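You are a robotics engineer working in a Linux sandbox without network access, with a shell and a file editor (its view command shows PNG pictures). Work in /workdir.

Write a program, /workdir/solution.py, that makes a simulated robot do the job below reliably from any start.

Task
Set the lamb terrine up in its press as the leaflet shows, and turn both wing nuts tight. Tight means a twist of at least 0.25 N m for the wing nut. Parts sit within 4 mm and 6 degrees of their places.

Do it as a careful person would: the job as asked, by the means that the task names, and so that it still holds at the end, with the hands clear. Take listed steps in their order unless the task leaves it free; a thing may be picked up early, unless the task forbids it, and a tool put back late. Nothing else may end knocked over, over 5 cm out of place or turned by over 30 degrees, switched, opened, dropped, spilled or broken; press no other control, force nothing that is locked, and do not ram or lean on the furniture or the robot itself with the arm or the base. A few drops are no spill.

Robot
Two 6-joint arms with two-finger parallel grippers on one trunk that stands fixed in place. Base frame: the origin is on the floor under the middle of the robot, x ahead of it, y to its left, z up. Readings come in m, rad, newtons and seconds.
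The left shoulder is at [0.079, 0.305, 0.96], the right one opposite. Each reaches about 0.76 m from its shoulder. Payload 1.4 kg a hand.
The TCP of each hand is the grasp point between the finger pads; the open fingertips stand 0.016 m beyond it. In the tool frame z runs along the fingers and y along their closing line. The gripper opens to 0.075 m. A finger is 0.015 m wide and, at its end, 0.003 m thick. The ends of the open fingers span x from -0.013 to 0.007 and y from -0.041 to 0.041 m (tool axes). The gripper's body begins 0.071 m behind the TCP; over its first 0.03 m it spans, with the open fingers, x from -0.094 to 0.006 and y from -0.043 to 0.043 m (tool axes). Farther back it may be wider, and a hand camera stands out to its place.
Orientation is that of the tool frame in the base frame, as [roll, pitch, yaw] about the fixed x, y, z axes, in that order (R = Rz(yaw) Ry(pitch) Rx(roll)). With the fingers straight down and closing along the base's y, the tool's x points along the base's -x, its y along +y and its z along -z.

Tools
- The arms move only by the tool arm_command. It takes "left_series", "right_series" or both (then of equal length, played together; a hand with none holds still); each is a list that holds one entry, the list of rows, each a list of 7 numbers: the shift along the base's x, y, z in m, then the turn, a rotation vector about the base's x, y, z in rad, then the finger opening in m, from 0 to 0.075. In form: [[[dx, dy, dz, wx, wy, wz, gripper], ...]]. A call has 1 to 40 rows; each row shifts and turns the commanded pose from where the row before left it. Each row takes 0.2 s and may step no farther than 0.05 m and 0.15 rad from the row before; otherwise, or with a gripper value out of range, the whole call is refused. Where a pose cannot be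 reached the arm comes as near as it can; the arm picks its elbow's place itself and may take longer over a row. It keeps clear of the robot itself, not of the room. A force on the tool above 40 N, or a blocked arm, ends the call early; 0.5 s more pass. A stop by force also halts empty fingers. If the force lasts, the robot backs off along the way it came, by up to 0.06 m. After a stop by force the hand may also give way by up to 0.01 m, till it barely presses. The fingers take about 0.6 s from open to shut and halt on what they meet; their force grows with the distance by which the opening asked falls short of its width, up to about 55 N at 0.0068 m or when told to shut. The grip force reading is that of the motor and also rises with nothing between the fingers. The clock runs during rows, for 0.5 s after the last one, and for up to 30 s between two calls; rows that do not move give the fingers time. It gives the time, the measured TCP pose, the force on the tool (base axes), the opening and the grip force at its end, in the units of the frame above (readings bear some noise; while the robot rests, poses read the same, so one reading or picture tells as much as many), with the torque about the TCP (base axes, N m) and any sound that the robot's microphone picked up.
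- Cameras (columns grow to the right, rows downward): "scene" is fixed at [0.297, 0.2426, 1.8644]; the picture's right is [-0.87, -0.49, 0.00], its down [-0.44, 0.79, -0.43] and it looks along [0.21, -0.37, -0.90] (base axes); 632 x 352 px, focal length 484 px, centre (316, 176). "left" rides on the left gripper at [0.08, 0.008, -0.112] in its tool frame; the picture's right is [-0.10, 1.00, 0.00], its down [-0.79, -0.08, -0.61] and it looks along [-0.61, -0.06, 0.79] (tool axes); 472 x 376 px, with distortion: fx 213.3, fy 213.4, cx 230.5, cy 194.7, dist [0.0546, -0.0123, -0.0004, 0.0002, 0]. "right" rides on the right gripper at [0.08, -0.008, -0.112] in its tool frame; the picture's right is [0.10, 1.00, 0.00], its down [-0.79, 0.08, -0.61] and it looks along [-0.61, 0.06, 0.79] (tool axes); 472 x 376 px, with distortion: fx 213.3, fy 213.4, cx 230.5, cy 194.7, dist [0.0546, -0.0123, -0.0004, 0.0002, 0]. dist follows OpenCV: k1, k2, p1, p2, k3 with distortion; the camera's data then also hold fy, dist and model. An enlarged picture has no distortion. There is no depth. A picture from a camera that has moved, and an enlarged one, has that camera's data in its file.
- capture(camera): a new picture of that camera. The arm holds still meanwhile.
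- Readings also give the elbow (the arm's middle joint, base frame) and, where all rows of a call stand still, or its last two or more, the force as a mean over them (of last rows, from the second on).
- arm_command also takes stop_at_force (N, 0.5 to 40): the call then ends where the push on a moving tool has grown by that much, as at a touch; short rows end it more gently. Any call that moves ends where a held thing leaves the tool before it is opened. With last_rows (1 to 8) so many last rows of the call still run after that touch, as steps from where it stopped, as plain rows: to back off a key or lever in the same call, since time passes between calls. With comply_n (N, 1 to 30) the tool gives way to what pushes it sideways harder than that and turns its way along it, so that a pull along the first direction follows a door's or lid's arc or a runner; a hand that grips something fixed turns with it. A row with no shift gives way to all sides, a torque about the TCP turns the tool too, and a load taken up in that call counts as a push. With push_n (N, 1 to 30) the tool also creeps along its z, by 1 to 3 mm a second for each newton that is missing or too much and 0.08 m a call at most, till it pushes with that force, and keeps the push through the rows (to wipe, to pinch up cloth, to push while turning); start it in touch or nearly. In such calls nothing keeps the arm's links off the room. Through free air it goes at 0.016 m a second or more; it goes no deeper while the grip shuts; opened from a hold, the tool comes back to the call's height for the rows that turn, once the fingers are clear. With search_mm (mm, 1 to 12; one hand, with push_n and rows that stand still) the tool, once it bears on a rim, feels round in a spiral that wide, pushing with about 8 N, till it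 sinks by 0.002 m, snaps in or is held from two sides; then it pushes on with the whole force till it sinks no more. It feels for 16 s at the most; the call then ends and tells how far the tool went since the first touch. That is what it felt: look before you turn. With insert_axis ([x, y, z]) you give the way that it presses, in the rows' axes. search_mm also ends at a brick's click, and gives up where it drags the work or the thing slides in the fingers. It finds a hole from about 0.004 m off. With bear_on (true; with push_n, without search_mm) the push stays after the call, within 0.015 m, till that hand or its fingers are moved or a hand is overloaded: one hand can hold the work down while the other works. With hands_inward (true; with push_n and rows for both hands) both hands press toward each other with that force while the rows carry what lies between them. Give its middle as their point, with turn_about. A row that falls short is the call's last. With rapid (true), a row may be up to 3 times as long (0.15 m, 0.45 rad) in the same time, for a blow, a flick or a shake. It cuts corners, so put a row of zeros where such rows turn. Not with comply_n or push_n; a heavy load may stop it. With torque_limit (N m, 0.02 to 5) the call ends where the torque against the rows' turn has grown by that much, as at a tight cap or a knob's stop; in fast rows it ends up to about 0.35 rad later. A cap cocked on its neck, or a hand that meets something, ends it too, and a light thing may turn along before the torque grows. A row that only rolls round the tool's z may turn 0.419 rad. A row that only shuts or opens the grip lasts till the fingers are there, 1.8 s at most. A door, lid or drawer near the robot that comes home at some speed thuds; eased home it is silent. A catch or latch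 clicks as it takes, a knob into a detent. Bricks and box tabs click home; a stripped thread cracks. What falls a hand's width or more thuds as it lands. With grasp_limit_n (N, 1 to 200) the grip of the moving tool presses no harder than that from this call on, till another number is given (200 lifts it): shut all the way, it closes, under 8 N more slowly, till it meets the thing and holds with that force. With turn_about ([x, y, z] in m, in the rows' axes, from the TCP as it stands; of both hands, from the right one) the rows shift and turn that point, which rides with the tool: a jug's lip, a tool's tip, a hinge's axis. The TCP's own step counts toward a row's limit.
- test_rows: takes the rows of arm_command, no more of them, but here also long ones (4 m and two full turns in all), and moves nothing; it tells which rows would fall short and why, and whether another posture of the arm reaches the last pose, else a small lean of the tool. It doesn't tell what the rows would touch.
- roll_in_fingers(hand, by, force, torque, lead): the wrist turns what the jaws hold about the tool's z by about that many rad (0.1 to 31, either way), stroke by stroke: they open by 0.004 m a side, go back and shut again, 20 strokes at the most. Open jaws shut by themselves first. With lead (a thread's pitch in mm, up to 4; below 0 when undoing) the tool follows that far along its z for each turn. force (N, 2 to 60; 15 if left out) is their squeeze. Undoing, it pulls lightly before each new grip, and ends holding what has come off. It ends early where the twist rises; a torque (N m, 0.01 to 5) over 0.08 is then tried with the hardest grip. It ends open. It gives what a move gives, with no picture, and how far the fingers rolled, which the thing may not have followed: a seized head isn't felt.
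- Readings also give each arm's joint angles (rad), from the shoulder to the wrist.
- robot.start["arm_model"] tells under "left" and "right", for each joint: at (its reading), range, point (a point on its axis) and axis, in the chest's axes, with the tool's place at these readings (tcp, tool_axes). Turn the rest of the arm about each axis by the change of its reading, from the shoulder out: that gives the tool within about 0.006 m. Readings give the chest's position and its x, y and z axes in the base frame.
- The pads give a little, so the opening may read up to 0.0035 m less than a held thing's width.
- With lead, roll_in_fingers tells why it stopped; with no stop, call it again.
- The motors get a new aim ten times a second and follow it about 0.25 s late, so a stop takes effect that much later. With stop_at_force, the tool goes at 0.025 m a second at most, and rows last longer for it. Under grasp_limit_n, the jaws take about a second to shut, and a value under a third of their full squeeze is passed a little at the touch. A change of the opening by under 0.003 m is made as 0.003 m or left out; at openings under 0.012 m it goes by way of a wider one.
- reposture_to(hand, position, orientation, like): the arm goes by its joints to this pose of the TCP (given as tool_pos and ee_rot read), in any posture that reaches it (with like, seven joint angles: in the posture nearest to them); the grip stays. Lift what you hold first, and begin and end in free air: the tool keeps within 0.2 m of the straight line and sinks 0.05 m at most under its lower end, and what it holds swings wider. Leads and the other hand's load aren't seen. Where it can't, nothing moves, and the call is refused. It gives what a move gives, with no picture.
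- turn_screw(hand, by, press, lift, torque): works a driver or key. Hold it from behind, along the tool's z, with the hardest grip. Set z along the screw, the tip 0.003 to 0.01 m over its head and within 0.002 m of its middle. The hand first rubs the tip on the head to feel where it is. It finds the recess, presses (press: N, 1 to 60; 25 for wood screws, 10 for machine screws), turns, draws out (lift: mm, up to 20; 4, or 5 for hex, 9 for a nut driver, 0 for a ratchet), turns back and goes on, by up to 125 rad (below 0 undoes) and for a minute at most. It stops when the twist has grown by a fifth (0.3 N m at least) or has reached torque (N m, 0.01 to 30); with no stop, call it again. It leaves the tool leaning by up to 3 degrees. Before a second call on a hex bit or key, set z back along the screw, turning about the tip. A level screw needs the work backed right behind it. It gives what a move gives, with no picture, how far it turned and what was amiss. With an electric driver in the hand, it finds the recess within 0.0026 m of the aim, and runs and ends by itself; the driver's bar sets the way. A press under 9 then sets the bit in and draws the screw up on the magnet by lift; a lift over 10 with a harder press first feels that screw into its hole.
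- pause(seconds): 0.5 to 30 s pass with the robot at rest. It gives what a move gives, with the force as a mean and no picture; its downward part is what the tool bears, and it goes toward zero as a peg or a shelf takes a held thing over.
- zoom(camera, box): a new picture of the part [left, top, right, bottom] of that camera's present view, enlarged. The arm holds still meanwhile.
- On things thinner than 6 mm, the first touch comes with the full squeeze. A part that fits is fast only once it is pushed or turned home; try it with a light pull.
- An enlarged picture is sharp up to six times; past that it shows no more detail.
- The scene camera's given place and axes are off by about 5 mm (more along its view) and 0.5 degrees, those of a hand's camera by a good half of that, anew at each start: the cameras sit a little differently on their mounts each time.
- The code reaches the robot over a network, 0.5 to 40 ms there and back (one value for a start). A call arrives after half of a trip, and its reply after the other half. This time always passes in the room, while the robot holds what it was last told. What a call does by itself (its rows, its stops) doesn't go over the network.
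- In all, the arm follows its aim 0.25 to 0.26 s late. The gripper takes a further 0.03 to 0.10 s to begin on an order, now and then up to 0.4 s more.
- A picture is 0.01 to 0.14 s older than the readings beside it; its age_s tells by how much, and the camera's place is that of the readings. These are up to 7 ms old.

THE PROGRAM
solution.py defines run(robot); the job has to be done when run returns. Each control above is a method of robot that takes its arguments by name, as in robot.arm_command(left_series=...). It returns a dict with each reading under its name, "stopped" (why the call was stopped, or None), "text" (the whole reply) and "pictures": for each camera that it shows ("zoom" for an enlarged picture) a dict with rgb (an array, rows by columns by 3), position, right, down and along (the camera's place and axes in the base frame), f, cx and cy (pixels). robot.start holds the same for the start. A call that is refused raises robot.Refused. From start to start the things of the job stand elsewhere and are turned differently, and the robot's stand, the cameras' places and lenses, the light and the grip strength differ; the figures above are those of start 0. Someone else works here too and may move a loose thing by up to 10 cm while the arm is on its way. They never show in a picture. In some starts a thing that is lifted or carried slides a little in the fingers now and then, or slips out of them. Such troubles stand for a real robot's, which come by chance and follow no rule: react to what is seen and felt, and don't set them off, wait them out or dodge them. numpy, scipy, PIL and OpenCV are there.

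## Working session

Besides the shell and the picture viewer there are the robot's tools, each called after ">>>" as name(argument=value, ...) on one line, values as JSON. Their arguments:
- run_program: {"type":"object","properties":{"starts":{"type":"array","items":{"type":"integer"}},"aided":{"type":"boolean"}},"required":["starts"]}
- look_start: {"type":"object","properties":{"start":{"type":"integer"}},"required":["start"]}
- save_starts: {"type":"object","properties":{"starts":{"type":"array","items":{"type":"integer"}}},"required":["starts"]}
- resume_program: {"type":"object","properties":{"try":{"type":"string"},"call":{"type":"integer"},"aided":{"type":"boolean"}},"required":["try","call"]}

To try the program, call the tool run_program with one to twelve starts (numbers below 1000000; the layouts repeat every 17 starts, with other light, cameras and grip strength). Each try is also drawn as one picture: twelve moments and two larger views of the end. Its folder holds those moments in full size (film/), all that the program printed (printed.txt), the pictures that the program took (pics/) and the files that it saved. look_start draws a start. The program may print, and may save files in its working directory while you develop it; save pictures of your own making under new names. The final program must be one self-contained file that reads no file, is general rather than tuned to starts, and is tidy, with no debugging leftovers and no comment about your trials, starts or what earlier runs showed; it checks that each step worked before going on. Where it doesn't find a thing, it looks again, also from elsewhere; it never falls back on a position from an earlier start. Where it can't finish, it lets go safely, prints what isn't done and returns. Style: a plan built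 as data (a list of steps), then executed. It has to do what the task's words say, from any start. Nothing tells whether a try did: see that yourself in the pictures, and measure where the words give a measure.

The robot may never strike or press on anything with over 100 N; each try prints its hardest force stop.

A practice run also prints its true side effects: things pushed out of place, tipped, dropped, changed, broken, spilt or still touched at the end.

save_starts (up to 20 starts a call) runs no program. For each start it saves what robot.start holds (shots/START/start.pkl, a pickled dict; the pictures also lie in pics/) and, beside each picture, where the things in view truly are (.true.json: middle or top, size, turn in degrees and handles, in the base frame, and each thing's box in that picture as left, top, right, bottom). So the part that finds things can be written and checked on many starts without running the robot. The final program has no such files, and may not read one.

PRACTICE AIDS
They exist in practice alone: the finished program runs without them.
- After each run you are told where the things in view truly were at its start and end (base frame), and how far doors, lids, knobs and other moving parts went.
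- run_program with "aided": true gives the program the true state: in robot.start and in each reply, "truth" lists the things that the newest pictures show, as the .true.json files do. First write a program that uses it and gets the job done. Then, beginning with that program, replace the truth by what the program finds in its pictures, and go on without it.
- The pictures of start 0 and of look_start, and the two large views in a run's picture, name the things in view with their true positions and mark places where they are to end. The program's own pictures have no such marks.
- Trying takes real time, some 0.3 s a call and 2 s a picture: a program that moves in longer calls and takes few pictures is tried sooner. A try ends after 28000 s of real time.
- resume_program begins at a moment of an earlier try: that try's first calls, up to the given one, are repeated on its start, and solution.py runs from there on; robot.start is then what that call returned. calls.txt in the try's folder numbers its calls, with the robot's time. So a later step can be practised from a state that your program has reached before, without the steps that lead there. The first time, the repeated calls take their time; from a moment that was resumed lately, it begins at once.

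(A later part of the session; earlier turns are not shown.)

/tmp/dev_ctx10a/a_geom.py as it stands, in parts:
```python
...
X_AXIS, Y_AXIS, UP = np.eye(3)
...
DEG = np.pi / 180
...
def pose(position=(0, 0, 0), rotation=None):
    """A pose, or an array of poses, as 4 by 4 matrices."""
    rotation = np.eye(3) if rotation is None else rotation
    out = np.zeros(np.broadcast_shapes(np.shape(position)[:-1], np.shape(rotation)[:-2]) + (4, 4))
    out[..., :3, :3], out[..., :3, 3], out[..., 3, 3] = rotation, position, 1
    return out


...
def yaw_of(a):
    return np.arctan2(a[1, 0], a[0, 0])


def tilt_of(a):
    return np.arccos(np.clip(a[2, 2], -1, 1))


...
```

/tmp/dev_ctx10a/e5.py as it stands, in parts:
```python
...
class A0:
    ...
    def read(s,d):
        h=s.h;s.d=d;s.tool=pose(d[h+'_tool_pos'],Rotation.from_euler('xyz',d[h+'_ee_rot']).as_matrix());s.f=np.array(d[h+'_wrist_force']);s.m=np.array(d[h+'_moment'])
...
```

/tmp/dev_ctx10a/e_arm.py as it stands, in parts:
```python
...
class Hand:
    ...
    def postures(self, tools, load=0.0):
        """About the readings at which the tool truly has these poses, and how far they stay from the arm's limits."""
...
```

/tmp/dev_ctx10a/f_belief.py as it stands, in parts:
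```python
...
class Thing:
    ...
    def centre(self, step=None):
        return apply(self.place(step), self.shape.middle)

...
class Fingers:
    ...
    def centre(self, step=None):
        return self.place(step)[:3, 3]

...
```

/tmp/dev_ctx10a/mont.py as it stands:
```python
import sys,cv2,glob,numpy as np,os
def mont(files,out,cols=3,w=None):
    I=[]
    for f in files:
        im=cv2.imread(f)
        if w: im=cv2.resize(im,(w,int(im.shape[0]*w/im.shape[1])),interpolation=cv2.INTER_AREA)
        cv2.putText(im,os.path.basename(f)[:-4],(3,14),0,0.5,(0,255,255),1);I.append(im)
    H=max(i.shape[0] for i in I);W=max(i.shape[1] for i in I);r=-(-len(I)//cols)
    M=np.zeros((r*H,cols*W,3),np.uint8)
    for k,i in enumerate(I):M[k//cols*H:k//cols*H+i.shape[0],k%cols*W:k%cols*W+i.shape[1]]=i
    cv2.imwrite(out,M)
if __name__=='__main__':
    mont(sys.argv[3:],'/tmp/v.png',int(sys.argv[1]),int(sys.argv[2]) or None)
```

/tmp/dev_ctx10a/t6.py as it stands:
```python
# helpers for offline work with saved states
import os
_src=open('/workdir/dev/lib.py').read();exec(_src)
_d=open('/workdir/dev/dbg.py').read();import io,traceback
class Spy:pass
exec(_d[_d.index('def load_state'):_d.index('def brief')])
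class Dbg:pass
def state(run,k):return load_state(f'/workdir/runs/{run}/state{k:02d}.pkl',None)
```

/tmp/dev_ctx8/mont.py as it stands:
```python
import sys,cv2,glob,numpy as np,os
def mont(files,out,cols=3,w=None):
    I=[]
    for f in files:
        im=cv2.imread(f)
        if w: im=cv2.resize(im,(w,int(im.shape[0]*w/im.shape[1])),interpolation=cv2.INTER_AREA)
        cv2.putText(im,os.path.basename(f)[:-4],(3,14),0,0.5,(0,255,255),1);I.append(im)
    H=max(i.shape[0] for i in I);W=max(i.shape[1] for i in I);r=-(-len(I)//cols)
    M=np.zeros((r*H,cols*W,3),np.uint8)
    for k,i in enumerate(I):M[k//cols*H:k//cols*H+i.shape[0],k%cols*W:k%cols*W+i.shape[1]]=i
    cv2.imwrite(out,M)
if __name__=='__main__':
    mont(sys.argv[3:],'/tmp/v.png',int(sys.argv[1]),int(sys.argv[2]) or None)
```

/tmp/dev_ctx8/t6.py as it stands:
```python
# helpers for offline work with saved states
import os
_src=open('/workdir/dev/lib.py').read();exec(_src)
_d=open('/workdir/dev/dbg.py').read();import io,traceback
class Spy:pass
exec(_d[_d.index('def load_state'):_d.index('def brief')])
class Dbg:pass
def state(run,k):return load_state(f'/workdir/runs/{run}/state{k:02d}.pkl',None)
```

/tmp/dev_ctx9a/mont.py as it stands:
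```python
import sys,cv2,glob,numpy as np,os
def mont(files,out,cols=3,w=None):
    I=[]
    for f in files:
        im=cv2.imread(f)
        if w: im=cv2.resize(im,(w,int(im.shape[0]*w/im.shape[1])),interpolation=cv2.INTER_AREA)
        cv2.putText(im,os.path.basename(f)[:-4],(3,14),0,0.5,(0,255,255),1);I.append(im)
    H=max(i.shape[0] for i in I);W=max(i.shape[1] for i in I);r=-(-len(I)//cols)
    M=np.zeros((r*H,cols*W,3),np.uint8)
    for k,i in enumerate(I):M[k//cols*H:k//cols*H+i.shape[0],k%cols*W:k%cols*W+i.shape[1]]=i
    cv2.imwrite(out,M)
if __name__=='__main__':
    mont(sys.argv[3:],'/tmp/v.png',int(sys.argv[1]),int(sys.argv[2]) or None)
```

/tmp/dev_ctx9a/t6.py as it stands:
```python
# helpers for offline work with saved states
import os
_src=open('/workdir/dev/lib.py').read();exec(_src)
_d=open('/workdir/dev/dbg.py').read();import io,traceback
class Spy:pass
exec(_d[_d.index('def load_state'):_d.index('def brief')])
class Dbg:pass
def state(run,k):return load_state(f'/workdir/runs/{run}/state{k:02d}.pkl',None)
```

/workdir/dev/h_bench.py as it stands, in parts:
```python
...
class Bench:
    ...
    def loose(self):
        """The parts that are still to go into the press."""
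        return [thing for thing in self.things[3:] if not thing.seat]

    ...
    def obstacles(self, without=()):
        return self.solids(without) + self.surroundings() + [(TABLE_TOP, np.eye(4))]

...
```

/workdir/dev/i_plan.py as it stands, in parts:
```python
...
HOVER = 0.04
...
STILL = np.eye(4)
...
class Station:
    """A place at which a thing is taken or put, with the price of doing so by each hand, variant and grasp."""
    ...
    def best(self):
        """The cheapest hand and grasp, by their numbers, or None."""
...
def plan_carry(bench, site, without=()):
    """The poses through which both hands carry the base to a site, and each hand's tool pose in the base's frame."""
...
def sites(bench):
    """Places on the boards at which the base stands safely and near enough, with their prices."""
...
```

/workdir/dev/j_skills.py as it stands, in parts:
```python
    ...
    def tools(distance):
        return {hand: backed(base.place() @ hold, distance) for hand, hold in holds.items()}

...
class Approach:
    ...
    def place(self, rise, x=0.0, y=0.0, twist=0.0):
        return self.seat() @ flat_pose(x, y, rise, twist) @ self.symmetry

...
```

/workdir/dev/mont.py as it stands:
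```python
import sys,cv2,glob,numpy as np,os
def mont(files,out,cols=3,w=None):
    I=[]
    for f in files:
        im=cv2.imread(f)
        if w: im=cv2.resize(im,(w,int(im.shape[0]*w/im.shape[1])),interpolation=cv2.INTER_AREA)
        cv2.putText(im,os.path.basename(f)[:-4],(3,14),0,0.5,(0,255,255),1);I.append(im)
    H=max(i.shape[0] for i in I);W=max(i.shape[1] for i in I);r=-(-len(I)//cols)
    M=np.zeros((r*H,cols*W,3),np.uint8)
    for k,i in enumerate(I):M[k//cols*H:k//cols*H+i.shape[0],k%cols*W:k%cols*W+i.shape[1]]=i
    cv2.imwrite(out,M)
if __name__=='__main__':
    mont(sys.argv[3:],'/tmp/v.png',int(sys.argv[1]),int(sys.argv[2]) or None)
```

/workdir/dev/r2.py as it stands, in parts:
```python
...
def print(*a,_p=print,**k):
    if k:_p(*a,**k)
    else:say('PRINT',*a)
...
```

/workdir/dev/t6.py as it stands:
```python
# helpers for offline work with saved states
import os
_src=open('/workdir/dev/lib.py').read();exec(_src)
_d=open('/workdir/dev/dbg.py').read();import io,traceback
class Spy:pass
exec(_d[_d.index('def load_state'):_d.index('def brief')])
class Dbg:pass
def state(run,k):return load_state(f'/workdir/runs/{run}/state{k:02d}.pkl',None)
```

>>> run_program(starts=[0,6,9,11,16], aided=true)

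```text
start 0: the program ran to its end; ended at 140 s after 131 calls; force stops 0; side effects: none; picture: runs/025_start0/film.png
truly, at the start (base frame, m): press base middle [0.739, -0.085, 0.816], turned -97.0 degrees; drip pan middle [0.57, 0.065, 0.748], turned -90.0 degrees; terrine mould middle [0.474, 0.037, 0.77], turned 93.0 degrees; pressing plate middle [0.515, -0.077, 0.758], turned 0.0 degrees; press beam middle [0.583, -0.275, 0.748], turned -90.0 degrees; press spring middle [0.625, -0.139, 0.745], turned -56.0 degrees; thick washer middle [0.515, -0.31, 0.749], turned 90.0 degrees; press spring middle [0.5, -0.214, 0.755], turned -15.0 degrees; thick washer middle [0.515, -0.37, 0.749], turned 90.0 degrees; wing nut middle [0.413, -0.129, 0.742], turned -114.0 degrees; wing nut middle [0.442, -0.398, 0.748], turned 125.0 degrees; spout cap middle [0.442, 0.31, 0.748], turned 90.0 degrees; goat cheese round middle [0.417, 0.523, 0.748], turned 90.0 degrees; mixing wheel middle [0.442, 0.225, 0.754], turned 90.0 degrees; shaker lid middle [0.527, 0.318, 0.766], turned 90.0 degrees; drying board middle [0.487, 0.27, 0.739], turned -90.0 degrees
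truly, at the end (base frame, m): press base middle [0.739, -0.085, 0.816], turned -97.0 degrees; drip pan middle [0.57, 0.065, 0.748], turned -90.0 degrees; terrine mould middle [0.474, 0.037, 0.77], turned 93.0 degrees; pressing plate middle [0.515, -0.077, 0.758], turned 0.0 degrees; press beam middle [0.583, -0.275, 0.748], turned -90.0 degrees; press spring middle [0.625, -0.139, 0.745], turned -56.0 degrees; thick washer middle [0.515, -0.31, 0.749], turned 90.0 degrees; press spring middle [0.5, -0.214, 0.755], turned -15.0 degrees; thick washer middle [0.515, -0.37, 0.749], turned 90.0 degrees; wing nut middle [0.413, -0.129, 0.742], turned -114.0 degrees; wing nut middle [0.442, -0.398, 0.748], turned 125.0 degrees

start 6: the program ran to its end; ended at 324 s after 257 calls; force stops 0; side effects: none; picture: runs/025_start6/film.png
truly, at the start (base frame, m): press base middle [0.742, -0.032, 0.816], turned -93.0 degrees; drip pan middle [0.582, 0.169, 0.748], turned -90.0 degrees; terrine mould middle [0.467, 0.174, 0.77], turned -90.0 degrees; pressing plate middle [0.527, 0.027, 0.758], turned 0.0 degrees; press beam middle [0.594, -0.169, 0.748], turned -85.0 degrees; press spring middle [0.54, -0.135, 0.755], turned -16.0 degrees; thick washer middle [0.529, -0.209, 0.749], turned 95.0 degrees; press spring middle [0.628, -0.065, 0.745], turned -86.0 degrees; thick washer middle [0.534, -0.269, 0.749], turned 95.0 degrees; wing nut middle [0.488, -0.158, 0.748], turned 93.0 degrees; wing nut middle [0.418, -0.201, 0.739], turned -167.0 degrees; spout cap middle [0.442, 0.41, 0.748], turned 90.0 degrees; press parts board middle [0.527, -0.174, 0.743], turned -85.0 degrees; mixing wheel middle [0.442, 0.325, 0.754], turned 90.0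 degrees; shaker lid middle [0.527, 0.418, 0.766], turned 90.0 degrees; drying board middle [0.487, 0.37, 0.739], turned -90.0 degrees
truly, at the end (base frame, m): press base middle [0.438, 0.036, 0.824], turned -90.0 degrees; drip pan middle [0.441, 0.037, 0.771], turned -90.0 degrees; terrine mould middle [0.439, 0.037, 0.797], turned -90.0 degrees; pressing plate middle [0.772, -0.291, 0.748], turned 0.0 degrees; press beam middle [0.594, -0.169, 0.748], turned -85.0 degrees; press spring middle [0.54, -0.135, 0.755], turned -16.0 degrees; thick washer middle [0.529, -0.209, 0.749], turned 95.0 degrees; press spring middle [0.628, -0.065, 0.745], turned -86.0 degrees; thick washer middle [0.534, -0.269, 0.749], turned 95.0 degrees; wing nut middle [0.488, -0.158, 0.748], turned 93.0 degrees; wing nut middle [0.418, -0.201, 0.739], turned -167.0 degrees; spout cap middle [0.442, 0.41, 0.748], turned 90.0 degrees

start 9: the program ran to its end; ended at 1915 s after 1289 calls; force stops 0; side effects: none; picture: runs/025_start9/film.png
truly, at the start (base frame, m): press base middle [0.752, 0.087, 0.816], turned -91.0 degrees; drip pan middle [0.574, 0.204, 0.748], turned -91.0 degrees; terrine mould middle [0.434, 0.217, 0.77], turned 117.0 degrees; pressing plate middle [0.516, 0.064, 0.758], turned -1.0 degrees; press beam middle [0.583, -0.125, 0.748], turned -90.0 degrees; press spring middle [0.534, -0.054, 0.755], turned 46.0 degrees; thick washer middle [0.515, -0.16, 0.749], turned 90.0 degrees; press spring middle [0.643, -0.051, 0.739], turned -85.0 degrees; thick washer middle [0.515, -0.22, 0.749], turned 90.0 degrees; wing nut middle [0.454, -0.163, 0.748], turned 109.0 degrees; wing nut middle [0.434, -0.231, 0.748], turned -103.0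 degrees; spout cap middle [0.442, 0.46, 0.748], turned 90.0 degrees; mixing wheel middle [0.442, 0.375, 0.754], turned 90.0 degrees; drying board middle [0.487, 0.42, 0.739], turned -90.0 degrees; shaker lid middle [0.527, 0.468, 0.766], turned 90.0 degrees; sealing ring middle [0.527, 0.375, 0.75], turned 90.0 degrees
truly, at the end (base frame, m): press base middle [0.443, 0.186, 0.826], turned -94.0 degrees; drip pan middle [0.443, 0.186, 0.773], turned -94.0 degrees; terrine mould middle [0.442, 0.187, 0.799], turned -94.0 degrees; pressing plate middle [0.442, 0.187, 0.834], turned 86.0 degrees; press beam middle [0.442, 0.186, 0.859], turned 86.0 degrees; press spring middle [0.434, 0.078, 0.882], turned 86.0 degrees; thick washer middle [0.45, 0.294, 0.899], turned 105.0 degrees; press spring middle [0.45, 0.293, 0.883], turned 87.0 degrees; thick washer middle [0.434, 0.078, 0.899], turned 104.0 degrees; wing nut middle [0.451, 0.293, 0.911], turned 70.0 degrees; wing nut middle [0.435, 0.078, 0.911], turned 63.0 degrees; spout cap middle [0.442, 0.46, 0.748], turned 90.0 degrees; mixing wheel middle [0.442, 0.375, 0.754], turned 90.0 degrees

start 11: the program ran to its end; ended at 2074 s after 1379 calls; force stops 0; side effects: none; picture: runs/025_start11/film.png
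truly, at the start (base frame, m): press base middle [0.743, 0.072, 0.816], turned 86.0 degrees; drip pan middle [0.559, 0.218, 0.748], turned -89.0 degrees; terrine mould middle [0.412, 0.214, 0.77], turned 73.0 degrees; pressing plate middle [0.508, 0.075, 0.758], turned 1.0 degrees; press beam middle [0.577, -0.131, 0.748], turned -93.0 degrees; press spring middle [0.635, 0.002, 0.745], turned 81.0 degrees; thick washer middle [0.507, -0.163, 0.749], turned 87.0 degrees; press spring middle [0.632, 0.031, 0.739], turned -140.0 degrees; thick washer middle [0.505, -0.223, 0.749], turned 87.0 degrees; wing nut middle [0.454, -0.035, 0.748], turned -96.0 degrees; wing nut middle [0.4, -0.026, 0.738], turned -30.0 degrees; mould board middle [0.505, 0.177, 0.735], turned -89.0 degrees; press parts board middle [0.509, -0.128, 0.743], turned -93.0 degrees; mixing wheel middle [0.442, 0.375, 0.754], turned 90.0 degrees; sealing ring middle [0.527, 0.375, 0.75], turned 90.0 degrees; drying board middle [0.487, 0.42, 0.739], turned -90.0 degrees
truly, at the end (base frame, m): press base middle [0.421, 0.186, 0.824], turned 88.0 degrees; drip pan middle [0.423, 0.186, 0.771], turned -92.0 degrees; terrine mould middle [0.42, 0.186, 0.797], turned 88.0 degrees; pressing plate middle [0.418, 0.185, 0.832], turned -91.0 degrees; press beam middle [0.419, 0.185, 0.858], turned -92.0 degrees; press spring middle [0.415, 0.078, 0.88], turned 111.0 degrees; thick washer middle [0.42, 0.294, 0.898], turned 111.0 degrees; press spring middle [0.421, 0.293, 0.881], turned 85.0 degrees; thick washer middle [0.415, 0.078, 0.897], turned 102.0 degrees; wing nut middle [0.414, 0.078, 0.909], turned 1.0 degrees; wing nut middle [0.42, 0.294, 0.909], turned -3.0 degrees; spout cap middle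 [0.442, 0.46, 0.748], turned 90.0 degrees

start 16: the program ran to its end; ended at 807 s after 661 calls; force stops 0; side effects: none; picture: runs/025_start16/film.png
truly, at the start (base frame, m): press base middle [0.627, 0.118, 0.816], turned -88.0 degrees; drip pan middle [0.47, 0.265, 0.748], turned -90.0 degrees; terrine mould middle [0.355, 0.27, 0.77], turned -90.0 degrees; pressing plate middle [0.415, 0.123, 0.758], turned 0.0 degrees; press beam middle [0.297, 0.047, 0.745], turned 91.0 degrees; press spring middle [0.544, 0.091, 0.739], turned 75.0 degrees; thick washer middle [0.415, -0.11, 0.749], turned 90.0 degrees; press spring middle [0.479, 0.034, 0.755], turned -28.0 degrees; thick washer middle [0.415, -0.17, 0.749], turned 90.0 degrees; wing nut middle [0.365, 0.015, 0.748], turned 13.0 degrees; wing nut middle [0.302, -0.178, 0.738], turned 7.0 degrees; mould board middle [0.415, 0.225, 0.735], turned -90.0 degrees; press parts board middle [0.415, -0.075, 0.743], turned -90.0 degrees; mixing wheel middle [0.342, 0.425, 0.754], turned 90.0 degrees; sealing ring middle [0.427, 0.425, 0.75], turned 90.0 degrees; shaker beaker middle [0.53, 0.42, 0.796], turned -90.0 degrees
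truly, at the end (base frame, m): press base middle [0.432, 0.224, 0.826], turned -91.0 degrees; drip pan middle [0.431, 0.225, 0.773], turned -91.0 degrees; terrine mould middle [0.43, 0.226, 0.799], turned -91.0 degrees; pressing plate middle [0.431, 0.227, 0.834], turned -91.0 degrees; press beam middle [0.436, 0.223, 0.906], turned -93.0 degrees; press spring middle [0.352, -0.136, 0.755], turned 151.0 degrees; thick washer middle [0.415, -0.11, 0.749], turned 90.0 degrees; press spring middle [0.479, 0.034, 0.755], turned -28.0 degrees; thick washer middle [0.415, -0.17, 0.749], turned 90.0 degrees; wing nut middle [0.365, 0.015, 0.748], turned 13.0 degrees; wing nut middle [0.302, -0.178, 0.738], turned 7.0 degrees; spout cap middle [0.342, 0.51, 0.748], turned 90.0 degrees; mixing wheel middle [0.342, 0.425, 0.754], turned 90.0 degrees; goat cheese round middle [0.317, 0.723, 0.748], turned 90.0 degrees; drying board middle [0.387, 0.47, 0.739], turned -90.0 degrees; shaker lid middle [0.427, 0.518, 0.766], turned 90.0 degrees
```

```bash
cd /workdir/runs; for n in 0 6 9 11 16; do echo "== $n"; grep -E "STEP|PRINT|END|STOPPED|PROBE|DONE|-> site" 025_start$n/log.txt | cut -c1-330; done
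```

```text
== 0
   0     0     1 STEP stand the base within reach True
  99   125   234 PRINT stand the base within reach: there is no site for the base within reach
  99   125   234 STEP stand the base within reach 1
 114   128   247 PRINT stand the base within reach: no camera can be brought near
 114   128   247 STEP stand the base within reach 2
 129   134   262 PRINT stand the base within reach: no camera can be brought near
 129   134   262 PRINT Not done: stand the base within reach; set the drip pan on the base; set the mould in the pan; lay the pressing plate on the terrine; lay the beam over the posts; put the first spring on; put the second spring on; put the first washer on; put the second washer on; start the first wing nut; start the second
== 6
   0     0     2 STEP stand the base within reach True
  50    69   161    -> site [449 37 740 t0 y90] [('mould', '[456 240 740 t0 y0]'), ('plate', '[731 -273 730 t0 y0]')]
 144   204   391 STEP set the drip pan on the base False
 182   248   480 STEP set the mould in the pan False
 218   289   570 STEP lay the pressing plate on the terrine False
 226   306   596 PRINT lay the pressing plate on the terrine: there is no way to bring the plate to its place
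 226   306   596 STEP lay the pressing plate on the terrine 1
 241   315   613 PRINT lay the pressing plate on the terrine: there is no way to bring the plate to its place
 241   315   613 STEP lay the pressing plate on the terrine 2
 255   319   625 PRINT lay the pressing plate on the terrine: there is no way to bring the plate to its place
 255   319   625 PRINT Not done: lay the pressing plate on the terrine; lay the beam over the posts; put the first spring on; put the second spring on; put the first washer on; put the second washer on; start the first wing nut; start the second wing nut; run the wing nuts down; turn both wing nuts tight
== 9
   0     0     1 STEP stand the base within reach True
  50    70   172    -> site [439 173 740 t0 y88] [('nut', '[453 -183 747 t90 y90]'), ('mould', '[438 -70 740 t0 y68]'), ('plate', '[700 -220 730 t0 y0]')]
 119   191   380 PRINT stand the base within reach: the plate doesn't show in the fingers
 119   191   380 STEP stand the base within reach 1
 158   249   483    -> site [437 175 740 t0 y88] [('plate', '[698 -218 730 t0 y0]')]
 233   362   672 STEP set the drip pan on the base False
 275   407   754 STEP set the mould in the pan False
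 288   429   788 STOPPED stopped in row 10 (left hand): the held thing left the tool; the commanded pose is now the measured one
 288   429   788 PRINT set the mould in the pan: a move was stopped: stopped in row 10 (left hand): the held thing left the tool; the commanded pose is now the measured one
 288   429   788 STEP set the mould in the pan 1
 343   486   903 STEP lay the pressing plate on the terrine False
 391   538   997 STEP lay the beam over the posts False
 489   664  1247 STEP put the first spring on False
 588   826  1490 STEP put the second spring on False
 645   886  1598 STEP put the first washer on False
 748  1018  2000 STEP put the second washer on False
 796  1073  2104 STEP start the first wing nut False
 879  1194  2311 STEP start the second wing nut False
 959  1324  2517 STEP run the wing nuts down False
1127  1685  3318 STEP turn both wing nuts tight False
1175  1782  3513 STOPPED stopped in row 16 (left hand): the torque grew by the amount asked; the commanded pose is now the measured one
1188  1804  3561 STOPPED stopped in row 13 (left hand): the torque grew by the amount asked; the commanded pose is now the measured one
1201  1819  3588 STOPPED stopped in row 3 (left hand): the torque grew by the amount asked; the commanded pose is now the measured one
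1215  1834  3620 STOPPED stopped in row 3 (left hand): the torque grew by the amount asked; the commanded pose is now the measured one
1230  1849  3652 STOPPED stopped in row 3 (left hand): the torque grew by the amount asked; the commanded pose is now the measured one
1238  1861  3669 DONE [('s base', [443, 185, 826]), ('ip pan', [443, 185, 773]), (' mould', [442, 187, 799]), (' plate', [442, 186, 834]), ('s beam', [442, 185, 860]), ('spring', [435, 78, 882]), ('washer', [450, 293, 899]), ('spring', [449, 293, 883]), ('washer', [435, 78, 899]), ('ng nut', [450, 293, 911]), ('ng nut', [435, 77
1260  1883  3726 PROBE  0.04/0/77.0 0.13/-1/77.0 0.25/-3/77.0 0.38/-6/77.0 0.48/-9/77.0 0.53/-16/76.0 0.56/-29/76.0 0.57/-42/75.0 0.60/-53/75.0 0.57/-69/73.0 0.58/-83/73.0 0.59/-92/72.0 0.57/-112/71.0 0.61/-122/71.0
1285  1905  3785 PROBE  -0.01/0/69.0 0.07/-2/69.0 0.16/-4/69.0 0.28/-6/69.0 0.39/-9/69.0 0.48/-16/69.0 0.52/-28/68.0 0.51/-36/67.0 0.50/-54/66.0 0.52/-63/66.0 0.56/-83/65.0 0.55/-90/64.0 0.55/-104/63.0 0.53/-120/63.0
== 11
   0     0     1 STEP stand the base within reach True
  76   145   262 PRINT stand the base within reach: the spring isn't where it was
  76   145   262 STEP stand the base within reach 1
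 113   200   349    -> site [432 175 740 t0 y91] [('mould', '[435 -156 740 t0 y68]'), ('plate', '[585 82 740 t0 y0]')]
 155   279   470 STOPPED stopped in row 6 (left hand): the held thing left the tool; the commanded pose is now the measured one
 155   279   470 PRINT stand the base within reach: a move was stopped: stopped in row 6 (left hand): the held thing left the tool; the commanded pose is now the measured one
 155   279   470 STEP stand the base within reach 2
 170   289   496    -> site [432 175 740 t0 y91] [('plate', '[585 82 740 t0 y0]')]
 249   395   673 STEP set the drip pan on the base False
 288   439   753 STEP set the mould in the pan False
 366   525   946 STEP lay the pressing plate on the terrine False
 415   574  1050 STEP lay the beam over the posts False
 431   603  1102 PRINT lay the beam over the posts: there is no clear way for the hand
 431   603  1102 STEP lay the beam over the posts 1
 552   742  1345 PRINT lay the beam over the posts: the beam doesn't sit in its place
 552   742  1345 STEP lay the beam over the posts 2
 636   819  1487 STEP put the first spring on False
 709   941  1656 STEP put the second spring on False
 771  1016  1823 STEP put the first washer on False
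 827  1092  1966 STEP put the second washer on False
 880  1154  2090 STEP start the first wing nut False
 990  1344  2415 STEP start the second wing nut False
1079  1487  2670 STEP run the wing nuts down False
1247  1858  3502 STEP turn both wing nuts tight False
1280  1933  3689 STOPPED stopped in row 26 (left hand): the torque grew by the amount asked; the commanded pose is now the measured one
1292  1960  3743 STOPPED stopped in row 32 (left hand): the torque grew by the amount asked; the commanded pose is now the measured one
1303  1972  3770 STOPPED stopped in row 3 (left hand): the torque grew by the amount asked; the commanded pose is now the measured one
1319  1998  3811 STOPPED stopped in row 3 (left hand): the torque grew by the amount asked; the commanded pose is now the measured one
1325  2012  3829 DONE [('s base', [421, 186, 824]), ('ip pan', [422, 186, 771]), (' mould', [419, 185, 797]), (' plate', [418, 185, 832]), ('s beam', [418, 185, 858]), ('spring', [416, 77, 880]), ('washer', [419, 293, 897]), ('spring', [420, 293, 881]), ('washer', [416, 78, 897]), ('ng nut', [414, 78, 909]), ('ng nut', [419, 294
1347  2037  3891 PROBE  0.08/0/-2.0 0.14/-2/-2.0 0.26/-4/-2.0 0.33/-7/-2.0 0.48/-13/-2.0 0.43/-24/-3.0 0.63/-28/-3.0 0.72/-28/-3.0 0.69/-40/-3.0 0.71/-55/-3.0 0.73/-80/-3.0 0.64/-95/-3.0 0.63/-110/-3.0 0.83/-116/-3.0
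1373  2060  3943 PROBE  0.00/0/3.0 0.13/-0/3.0 0.14/-1/3.0 0.33/-3/2.0 0.38/-6/2.0 0.53/-9/2.0 0.66/-16/2.0 0.71/-23/2.0 0.63/-36/2.0 0.74/-52/1.0 0.86/-66/1.0
== 16
   0     0     3 STEP stand the base within reach True
  92   114   223    -> site [434 223 740 t0 y90] [('mould', '[328 300 740 t0 y90]'), ('pan', '[628 312 730 t0 y0]'), ('plate', '[490 -125 739 t0 y112]'), ('spring', '[353 -138 739 t0 y0]')]
 258   323   597 STEP set the drip pan on the base False
 302   373   692 STEP set the mould in the pan False
 389   465   925 STEP lay the pressing plate on the terrine False
 433   513  1016 STEP lay the beam over the posts False
 528   614  1236 PRINT lay the beam over the posts: the beam doesn't go in
 528   614  1236 STEP lay the beam over the posts 1
 596   722  1399 PRINT lay the beam over the posts: the beam isn't where it was
 596   722  1399 STEP lay the beam over the posts 2
 654   798  1515 PRINT lay the beam over the posts: the beam isn't where it was
 654   798  1515 PRINT Not done: lay the beam over the posts; put the first spring on; put the second spring on; put the first washer on; put the second washer on; start the first wing nut; start the second wing nut; run the wing nuts down; turn both wing nuts tight
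```

```bash
cd /workdir/runs; cat ../dev/lg.sh; cut -c1-210 025_start0/log.txt | tail -n +14 | grep -v "settle" | head -90
```

```text
#!/bin/bash
# lg.sh RUN [from-line-pattern] : compact log
f=/workdir/runs/$1/log.txt
sed -E 's/^ *([0-9]+) +([0-9]+) +[0-9]+ /\1 /; /  see /{s/ (mould_b|parts_b|base|mould|pan|plate|beam|spring|nut|washer) [01]\.[0-9]+//g}' $f | awk -v p="${2:-.}" 'f||$0~p{f=1;print}' | cut -c1-${3:-170}
  40    59   130   see 10 right f416 z2.8 *fingers 0.93 mould_b 0.73 parts_b 0.92 mould 0.79 pan 0.70 plate 0.82 beam 0.80 spring 0.53 nut 0.67 washer 0.81
  50    59   135   see 11 right f685 z2.9 mould_b 0.89 parts_b 0.92 mould 0.83 pan 0.70 plate 0.83 beam 0.79 spring 0.66 nut 0.74 nut 0.75 washer 0.82 washer 0.84
  50    59   136   see 12 right f685 z2.3 mould_b 0.91 parts_b 0.92 mould 0.83 pan 0.70 plate 0.83 beam 0.79 spring 0.64 nut 0.75 nut 0.76 washer 0.82 washer 0.84
  53    73   151   see 13 left f228 z1.8 mould_b 0.63 mould 0.65 pan 0.45 plate 0.47 spring 0.76
  62    73   156   see 14 left f685 z2.1 mould_b 0.91 mould 0.74 pan 0.69 plate 0.91 spring 0.97
  62    73   157   see 15 left f685 z1.5 mould_b 0.91 mould 0.74 pan 0.69 plate 0.91 spring 0.98
  65    87   171   see 16 right f228 z4.1 mould_b 0.63 parts_b 0.69 mould 0.38 pan 0.80 plate 0.78 beam 0.67 spring 0.55 spring 0.45 nut 0.35 nut 0.53 washer 0.94 washer 0.92
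  75    87   176   see 17 right f685 z3.1 mould_b 0.90 parts_b 0.91 mould 0.73 pan 0.80 plate 0.93 beam 0.74 spring 0.65 spring 0.60 nut 0.74 nut 0.72 washer 0.82 washer 0.84
  75    87   178   see 18 right f685 z2.4 mould_b 0.90 parts_b 0.91 mould 0.72 pan 0.80 plate 0.93 beam 0.74 spring 0.66 spring 0.69 nut 0.75 nut 0.73 washer 0.82 washer 0.84
  78   102   196   see 19 left f228 z2.0 mould_b 0.68 parts_b 0.63 mould 0.73 pan 0.70 plate 0.53 beam 0.79 spring 0.67 nut 0.59 nut 0.48 washer 0.42 washer 0.39
  87   102   200   see 20 left f685 z3.8 mould_b 0.95 parts_b 0.92 mould 0.89 pan 0.66 plate 0.85 beam 0.83 spring 0.73 nut 0.83 nut 0.69 washer 0.85 washer 0.81
  87   102   202   see 21 left f685 z2.5 mould_b 0.95 parts_b 0.93 mould 0.89 pan 0.67 plate 0.85 beam 0.83 spring 0.73 nut 0.84 nut 0.69 washer 0.85 washer 0.81
  90   116   218   see 22 right f228 z2.3 mould_b 0.83 parts_b 0.74 mould 0.76 pan 0.66 plate 0.70 beam 0.79 spring 0.67 spring 0.68 nut 0.70
  98   116   222   see 23 right f685 z2.7 mould_b 0.93 parts_b 0.91 mould 0.84 pan 0.60 plate 0.76 beam 0.79 spring 0.78 spring 0.76 nut 0.81
  98   116   224   see 24 right f685 z2.5 mould_b 0.93 parts_b 0.91 base 0.67 mould 0.85 pan 0.61 plate 0.76 beam 0.79 spring 0.78 spring 0.70 nut 0.81
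  99   125   233 choose_site
  99   125   234 PRINT stand the base within reach: there is no site for the base within reach
  99   125   234 STATE 1 call 99
  99   125   234 STEP stand the base within reach 1
  99   125   234 free left
 100   128   237 free right
 114   128   245   see 25 scene f1934 z2.6 mould_b 0.87 parts_b 0.90 base 0.34 mould 0.94 pan 0.79 plate 0.91 beam 0.82 spring 0.85 spring 0.85 nut 0.81 nut 0.74 washer 0.92 washer 0.91
 114   128   247   see 26 scene f1934 z1.6 mould_b 0.87 parts_b 0.89 base 0.56 mould 0.94 pan 0.79 plate 0.91 beam 0.82 spring 0.85 spring 0.85 nut 0.81 nut 0.74 washer 0.92 washer 0.91
 114   128   247 inspect base
 114   128   247 PRINT stand the base within reach: no camera can be brought near
 114   128   247 STATE 2 call 114
 114   128   247 STEP stand the base within reach 2
 114   128   247 free left
 115   133   253 free right
 129   134   260   see 27 scene f1934 z1.4 mould_b 0.87 parts_b 0.89 base 0.56 mould 0.93 pan 0.79 plate 0.91 beam 0.82 spring 0.86 spring 0.86 nut 0.81 nut 0.74 washer 0.92 washer 0.92
 129   134   262   see 28 scene f1934 z1.4 mould_b 0.86 parts_b 0.89 base 0.56 mould 0.93 pan 0.79 plate 0.91 beam 0.82 spring 0.86 spring 0.86 nut 0.81 nut 0.74 washer 0.92 washer 0.92
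 129   134   262 inspect base
 129   134   262 PRINT stand the base within reach: no camera can be brought near
 129   134   262 PRINT Not done: stand the base within reach; set the drip pan on the base; set the mould in the pan; lay the pressing plate on the terrine; lay the beam over the posts; put the first spring on;
 129   134   262 free left
 130   139   267 free right
 131   140   268 STATE 99 call 131
```

```bash
cd /workdir/runs; awk '/park plate/{f=1} f' 025_start6/log.txt | cut -c1-190 | head -42; awk '/STEP lay the press/{f=1} f' 025_start6/log.txt | cut -c1-190 | head -16
```

```text
  71   106   218 park plate [731 -273 730 t0 y0]
  71   106   218 take plate
  71   106   218 route plate
  71   106   218    -> right lean 40 w23 [499 28 772 t140 y-180] to [731 -273 730 t0 y0]
  75   119   234   see 19 right f544 z2.8 mould_b 0.89 parts_b 0.75 base 0.71 pan 0.69 *plate 0.77(8 0 0|0/0) beam 0.77 spring 0.42
  77   120   237   see 20 right f532 z3.5 mould_b 0.83 parts_b 0.86 base 0.71 pan 0.71 *plate 0.78(8 0 0|0/0) beam 0.83 spring 0.42
  79   122   239   settle -3.2 0.4 1.6 a0.6 > 2x > 0.5 1.0 -0.5 a0.4
  81   124   241   see 21 right f443 z2.5 mould_b 0.75 parts_b 0.87 base 0.63 pan 0.70 *plate 0.75(8 1 0|0/0) beam 0.89 spring 0.41
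  84   127   245   settle -0.4 -2.3 -1.6 a0.1 > 3x > 0.3 0.1 0.1 a0.2
  85   128   247   shut [23.4]
  87   130   252   see 22 right f556 z1.4 parts_b 0.80 base 0.72 pan 0.72 *plate 0.86(9 -0 -0|1/1) beam 0.81 spring 0.40
  87   130   252 set_down plate [731 -273 730 t0 y0]
  89   136   263 RESYNC right [ -4.  16. -23.   7.   9.   3.] moved [ 3. -4.  5. -3.  0.  1.] 
  90   136   265   settle -0.7 1.1 2.9 a0.3 > 0x > -0.7 1.1 2.9 a0.3
  91   136   265   see 23 right f559 z1.4 base 0.60 *plate 0.83(11 0 -1|0/0)
  93   139   270   settle -0.6 -0.3 5.7 a0.2 > 1x > -0.2 -0.1 0.3 a0.2
  95   141   274   bear -0.1 dz [0.5]
  95   141   274 let_go right
  98   144   278   see 24 right f608 z2.6 base 0.55 *plate 0.85(10 -0 0|0/0) beam 0.77
 111   150   292   see 25 scene f1427 z2.2 mould_b 0.95 parts_b 0.81 base 0.60 mould 0.93 pan 0.77 plate 0.74 beam 0.72 spring 0.80 spring 0.80 nut 0.77 nut 0.76 washer 0.91 washer 0.89
 111   150   293   see 26 scene f1427 z1.7 mould_b 0.95 parts_b 0.81 base 0.60 mould 0.93 pan 0.76 plate 0.75 beam 0.72 spring 0.80 spring 0.80 nut 0.77 nut 0.76 washer 0.91 washer 0.89
 111   150   293 carry_base [449 37 740 t0 y90]
 114   162   307   see 27 left f369 z2.3 *base 0.80(11 2 -0|0/0)
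 116   170   318   see 28 right f359 z3.2 *base 0.82(11 2 -0|0/0)
 118   172   321   see 29 left f309 z0.8 *base 0.87(11 2 -0|0/0)
 119   172   322   see 30 right f328 z1.0 *base 0.91(11 2 -0|0/0)
 121   174   324   settle 1.0 1.6 2.3 a0.5 2.0 0.0 4.2 a0.6 > 2x > -0.1 -0.1 1.3 a0.2 -0.3 0.4 0.7 a0.2
 122   175   327   shut [7.3, 7.3]
 124   184   350   bear 0.0 dz [ 0.09 -0.4 ]
 127   187   357   see 31 left f326 z2.4 mould_b 0.88 *base 0.68(12 0 1|2/3) mould 0.90 pan 0.68 plate 0.73 beam 0.82 spring 0.56 spring 0.42
 128   187   358   see 32 right f344 z3.2 mould_b 0.60 *base 0.49(12 0 1|2/3) mould 0.72 pan 0.69 beam 0.79 spring 0.48
 130   187   360   see 33 right f340 z1.6 mould_b 0.59 *base 0.78(13 5 0|3/3) mould 0.72 pan 0.70 beam 0.79 spring 0.48
 144   204   389   see 34 scene f1427 z3.0 mould_b 0.94 parts_b 0.81 base 0.48 mould 0.93 pan 0.74 plate 0.75 beam 0.72 spring 0.79 spring 0.78 nut 0.78 nut 0.76 washer 0.91 washer 0.89
 144   204   390   see 35 scene f1427 z1.5 mould_b 0.94 parts_b 0.81 base 0.73 mould 0.93 pan 0.74 plate 0.76 beam 0.72 spring 0.78 spring 0.78 nut 0.78 nut 0.76 washer 0.92 washer 0.89
 144   204   391 STATE 1 call 144
 144   204   391 STEP set the drip pan on the base False
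 144   204   391   misfit pan 193.5
 144   204   391 take pan
 144   204   391 route pan
 144   204   391    -> left lean 20 w2 [548 178 762 t160 y90] to [452 38 762 t3 y90]
 147   218   408   see 36 left f390 z1.4 mould_b 0.99 base 0.41 mould 0.90 *pan 0.79(10 4 -1|0/0)
 149   220   410   see 37 left f547 z1.2 mould_b 0.99 base 0.45 mould 0.85 *pan 0.72(10 4 -1|0/0)
 218   289   570 STEP lay the pressing plate on the terrine False
 218   289   570   misfit plate 419.4
 218   289   570 take plate
 218   289   570 route plate
 218   289   570    -> right lean 40 w23 [698 -271 762 t140 y-180] to [447 40 813 t3 y90]
 223   306   592   see 62 right f623 z1.8 *plate 0.08(-39 20 0|0/0) beam 0.95
 226   306   596   see 63 right f773 z0.9 *plate 0.88(12 4 -0|0/0)
 226   306   596 route plate
 226   306   596 PRINT lay the pressing plate on the terrine: there is no way to bring the plate to its place
 226   306   596 STATE 4 call 226
 226   306   596 STEP lay the pressing plate on the terrine 1
 226   306   596 free left
 227   307   597 free right
 241   315   612   see 64 scene f1427 z3.2 mould_b 0.95 parts_b 0.80 base 0.71 mould 0.90 pan 0.82 plate 0.73 beam 0.71 spring 0.78 spring 0.78 nut 0.80 nut 0.75 washer 0.91 washer 0.90
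 241   315   613   see 65 scene f1427 z1.4 mould_b 0.95 parts_b 0.80 base 0.72 mould 0.90 pan 0.82 plate 0.74 beam 0.71 spring 0.78 spring 0.78 nut 0.80 nut 0.75 washer 0.91 washer 0.90
 241   315   613   misfit plate 465.9
```

```bash
cd /workdir/dev; export OMP_NUM_THREADS=1 OPENBLAS_NUM_THREADS=1; head -14 ../runs/025_start0/log.txt | cut -c1-200; cat > t8.py <<'E'
exec(open('/workdir/dev/t6.py').read())
b=state('025_start0',1)[0];base=b.base;start=base.place();print(start[:3,3],yaw_of(start)/DEG,tilt_of(start)/DEG,base.merit,b.hands[0].trunk.error,[t.centre() for t in b.boards])
places,prices=sites(b);print(len(places))
site=places[prices.argmin()];print(site[:3,3])
for hand in b.hands:
    sym=base.kind.symmetries[[int(hand.side*start[1,0]<0)]]
    for name,moves in (('start',[(STILL,STILL)]),('+back',[(STILL,STILL),(STILL,pose(-UP*HOVER))]),('lift',[(STILL,STILL),(pose(UP*.06),STILL)])):
        st=Station([hand],base.kind,base.kind.grasps,start,moves,b.obstacles([base]),symmetries=sym)
        m=np.min([hand.postures(o@st.tools@i,base.kind.load)[1] for o,i in moves],0)[0];m0=np.min([hand.postures(o@st.tools@i)[1] for o,i in moves],0)[0];g=m.argmax()
        print(hand.name,name,st.best(),'%.3f %.3f'%(m.max(),m0.max()),np.degrees(np.arccos(-st.tools[0,g,2,2])),st.grasps[g].point,np.degrees(hand.postures(st.tools[0,g])[0]).round(),np.linalg.norm((st.tools[0,g,:3,3]-hand.chain.foot)[:2]))
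print(plan_carry(b,site,b.loose()) is not None)
E
python t8.py
```

```text
   0     0     1 STATE 0 call 0
   0     0     1 STEP stand the base within reach True
   0     0     1 free left
   1     2     3 free right
  17    11    21   see 1 scene f1934 z-1.0 
  17    11    75   see 2 scene f1934 z1.9 mould_b 0.85 parts_b 0.91 base 0.52 mould 0.93 pan 0.77 plate 0.92 beam 0.82 spring 0.85 spring 0.85 nut 0.80 nut 0.74 washer 0.92 washer 0.92
  19    40   100   see 3 left f228 z2.3 mould_b 0.67 parts_b 0.51 base 0.33 mould 0.74 pan 0.65 plate 0.51 beam 0.10 nut 0.51 nut 0.54 washer 0.22 washer 0.41
  21    42   103   see 4 left f622 z2.9 *fingers 0.93 mould_b 0.86 base 0.43 mould 0.77 pan 0.49 plate 0.80
  23    43   105   see 5 left f445 z1.4 *fingers 0.84 mould_b 0.87 parts_b 0.59 base 0.26 mould 0.75 pan 0.70 plate 0.84 nut 0.69
  33    43   109   see 6 left f685 z2.4 mould_b 0.82 parts_b 0.92 base 0.23 mould 0.84 pan 0.71 plate 0.88 nut 0.80 nut 0.67 washer 0.81 washer 0.81
  33    43   111   see 7 left f685 z1.4 mould_b 0.82 parts_b 0.92 mould 0.84 pan 0.70 plate 0.88 nut 0.80 nut 0.66 washer 0.82 washer 0.81
  36    56   125   see 8 right f228 z3.3 mould_b 0.66 parts_b 0.75 mould 0.61 pan 0.58 plate 0.72 beam 0.66 spring 0.56 nut 0.53 nut 0.53 washer 0.78 washer 0.80
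  38    57   128   see 9 right f626 z3.2 *fingers 0.90 mould_b 0.90 parts_b 0.81 mould 0.75 pan 0.69 plate 0.81 beam 0.75 spring 0.76 nut 0.75
  40    59   130   see 10 right f416 z2.8 *fingers 0.93 mould_b 0.73 parts_b 0.92 mould 0.79 pan 0.70 plate 0.82 beam 0.80 spring 0.53 nut 0.67 washer 0.81
[ 0.753 -0.084  0.73 ] 82.68593276435983 0.007521937029104679 1.0 [-0.009 -0.002 -0.001  0.003 -0.021 -0.006] [array([0.524, 0.026, 0.735]), array([ 0.525, -0.275,  0.743])]
119
[0.48  0.023 0.74 ]
left start None 0.025 0.025 85.00086756707842 [0.11  0.    0.125] [ -23.   88.  -60. -109.    5.   -1.] 0.7581005211526732
left +back None 0.025 0.025 85.00086756707842 [0.11  0.    0.125] [ -23.   88.  -60. -109.    5.   -1.] 0.7581005211526732
left lift None 0.025 0.025 85.00086756707842 [0.11  0.    0.125] [ -23.   88.  -60. -109.    5.   -1.] 0.7581005211526732
right start (np.int64(0), np.int64(484)) 0.354 0.354 84.99701546333063 [0.11  0.    0.125] [   7.   67.  -16. -131.    5.   -0.] 0.6869339834939379
right +back (np.int64(0), np.int64(484)) 0.354 0.354 84.99701546333063 [0.11  0.    0.125] [   7.   67.  -16. -131.    5.   -0.] 0.6869339834939379
right lift (np.int64(0), np.int64(484)) 0.354 0.354 84.99701546333063 [0.11  0.    0.125] [   7.   67.  -16. -131.    5.   -0.] 0.6869339834939379
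False
```

```bash
cd /workdir/dev; ./lg.sh 025_start16 "STEP lay the beam" 200 | grep -v "settle" | head -100
```

```text
433 STEP lay the beam over the posts False
433   misfit beam 222.0
433 take beam
433 route beam
433    -> left lean 15 w30 [298 51 755 t165 y91] to [437 225 852 t0 y88]
436   see 108 left f314 z1.9 *beam 0.63(4 3 0|30/28)
438   see 109 left f565 z1.8 *beam 0.77(4 3 0|30/28)
440   see 110 left f510 z0.5 *beam 0.76(4 3 0|30/28)
442   shut [31.9]
444   see 111 left f277 z2.6 *beam 0.69(3 4 -0|16/28)
444 insert beam 0
447   see 112 left f336 z1.9 *base 0.82(5 2 -1|0/0)
448   see 113 left f285 z1.4 *beam 0.63(6 1 0|2/13)
450   see 114 left f1175 z1.7 *beam 0.56(6 1 1|1/13)
451   see 115 left f538 z1.7 *beam 0.71(6 1 1|1/13)
454   see 116 left f1280 z0.3 *beam 0.56(6 1 1|0/13)
455   see 117 left f558 z1.8 *beam 0.83(6 1 2|0/13)
468   rub True 2 60.4(0,0) 59.0(-1,1) 57.8(2,1)
471   rub True 1 56.9(1,1) 53.1(1,0)
471   feel_in True 29 65.6(-0,0) 65.1(-0,1) 65.0(0,0) 64.2(0,1) 63.5(0,0) 63.0(0,0) 62.3(0,0) 60.4(1,0) 60.4(0,0) 59.0(-1,1) 57.8(2,1) 57.3(0,1) 56.9(1,1) 56.9(1,1) 53.1(1,0)
472   see 118 left f1292 z1.6 *beam 0.48(6 3 3|1/5)
473   see 119 left f518 z2.6 *beam 0.51(6 2 4|1/5)
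474   see 120 left f276 z2.3 *beam 0.50(5 -6 5|4/5)
475   see 121 left f1124 z0.9 *beam 0.46(5 -9 6|4/5)
476   see 122 left f384 z1.4 *beam 0.69(5 -9 6|4/5)
528   slide_down False 53 55.5(-12,-1) 48.4(-12,0) 52.6(-12,-1) 53.2(-10,-2) 52.9(-11,-2) 53.2(-12,-3) 52.3(-11,-2) 52.5(-12,-2) 52.3(-11,-2) 52.8(-10,-3) 52.4(-11,-3) 53.0(-12,-4)
528 PRINT lay the beam over the posts: the beam doesn't go in
528 STATE 5 call 528
528 STEP lay the beam over the posts 1
528 free left
529   shut [29.3]
529 put_aside beam
531   see 123 left f291 z2.2 *beam 0.59(4 -13 7|2/7)
531 set_down beam [329 227 740 t0 y90]
533 free right
536 RESYNC left [  5. -22.  15.   4.  -6.  -5.] moved [-1.  0. -0. -0.  1. -1.] 
552   see 124 scene f1651 z2.2
552   see 125 scene f1651 z2.0
554   see 126 left f228 z1.9
564   see 127 left f685 z2.9
564   see 128 left f685 z2.4
567   see 129 right f228 z1.9
577   see 130 right f685 z2.7
577   see 131 right f685 z2.3
578 inspect beam
581   see 132 right f329 z3.0 *beam 0.26(-185 -240 -168|0/9)
586   see 133 right f328 z2.1 *beam 0.36(-185 -240 -168|0/9)
594   see 134 left f322 z0.8 *beam 0.20(-185 -240 -168|0/9)
596 PRINT lay the beam over the posts: the beam isn't where it was
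596 STATE 6 call 596
596 STEP lay the beam over the posts 2
596 free left
597 free right
615   see 135 scene f1651 z1.7
615   see 136 scene f1651 z1.7
617   see 137 left f228 z1.8
627   see 138 left f685 z3.7
627   see 139 left f685 z2.1
628 inspect beam
631   see 140 left f339 z2.6 *beam 0.26(-190 -14 -168|0/9)
636 RESYNC left [   50.    45.   111.  -201.  -308. -1721.] moved [ 1.  1.  0. -1. -0. -1.] 
638 RESYNC left [   50.    45.   111.  -200.  -308. -1721.] moved [0. 0. 0. 0. 0. 0.] 
640 RESYNC left [   50.    45.   111.  -200.  -308. -1721.] moved [0. 0. 0. 0. 0. 0.] 
642   see 141 left f392 z1.3 *beam 0.23(-190 -14 -168|0/9)
645   see 142 left f342 z0.8 *beam 0.57(-207 -16 -161|31/9)
645   misfit beam 208.3
645 take beam
645 route beam
645    -> left lean 39 w30 [227 256 755 t141 y112] to [437 226 851 t0 y88]
648 RESYNC left [-879.  642. -237.  -85.  663. -893.] moved [-1.  0. -0.  0.  0. -1.] 
649 RESYNC left [-764.  654. -258.   78.  672. -493.] moved [0. 0. 0. 0. 0. 0.] REFUSED
650 RESYNC left [-739.  629. -252.   84.  656. -472.] moved [0. 0. 0. 0. 0. 0.] REFUSED
652   see 143 left f371 z2.1 *beam 0.32(-207 -16 -162|31/9)
654 PRINT lay the beam over the posts: the beam isn't where it was
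654 PRINT Not done: lay the beam over the posts; put the first spring on; put the second spring on; put the first washer on; put the second washer on; start the first wing nut; start the second wing n
654 free left
656 RESYNC left [1669.    3. -779.  744.  195. -268.] moved [0. 0. 0. 0. 0. 0.] REFUSED
657 free right
658 STATE 99 call 658
```

```bash
cd /workdir/dev; python mont.py 4 480 ../runs/025_start16/see{111,113,116,117,118,119,120,121,122,123,129,132}.jpg
```

```text
(no output)
```

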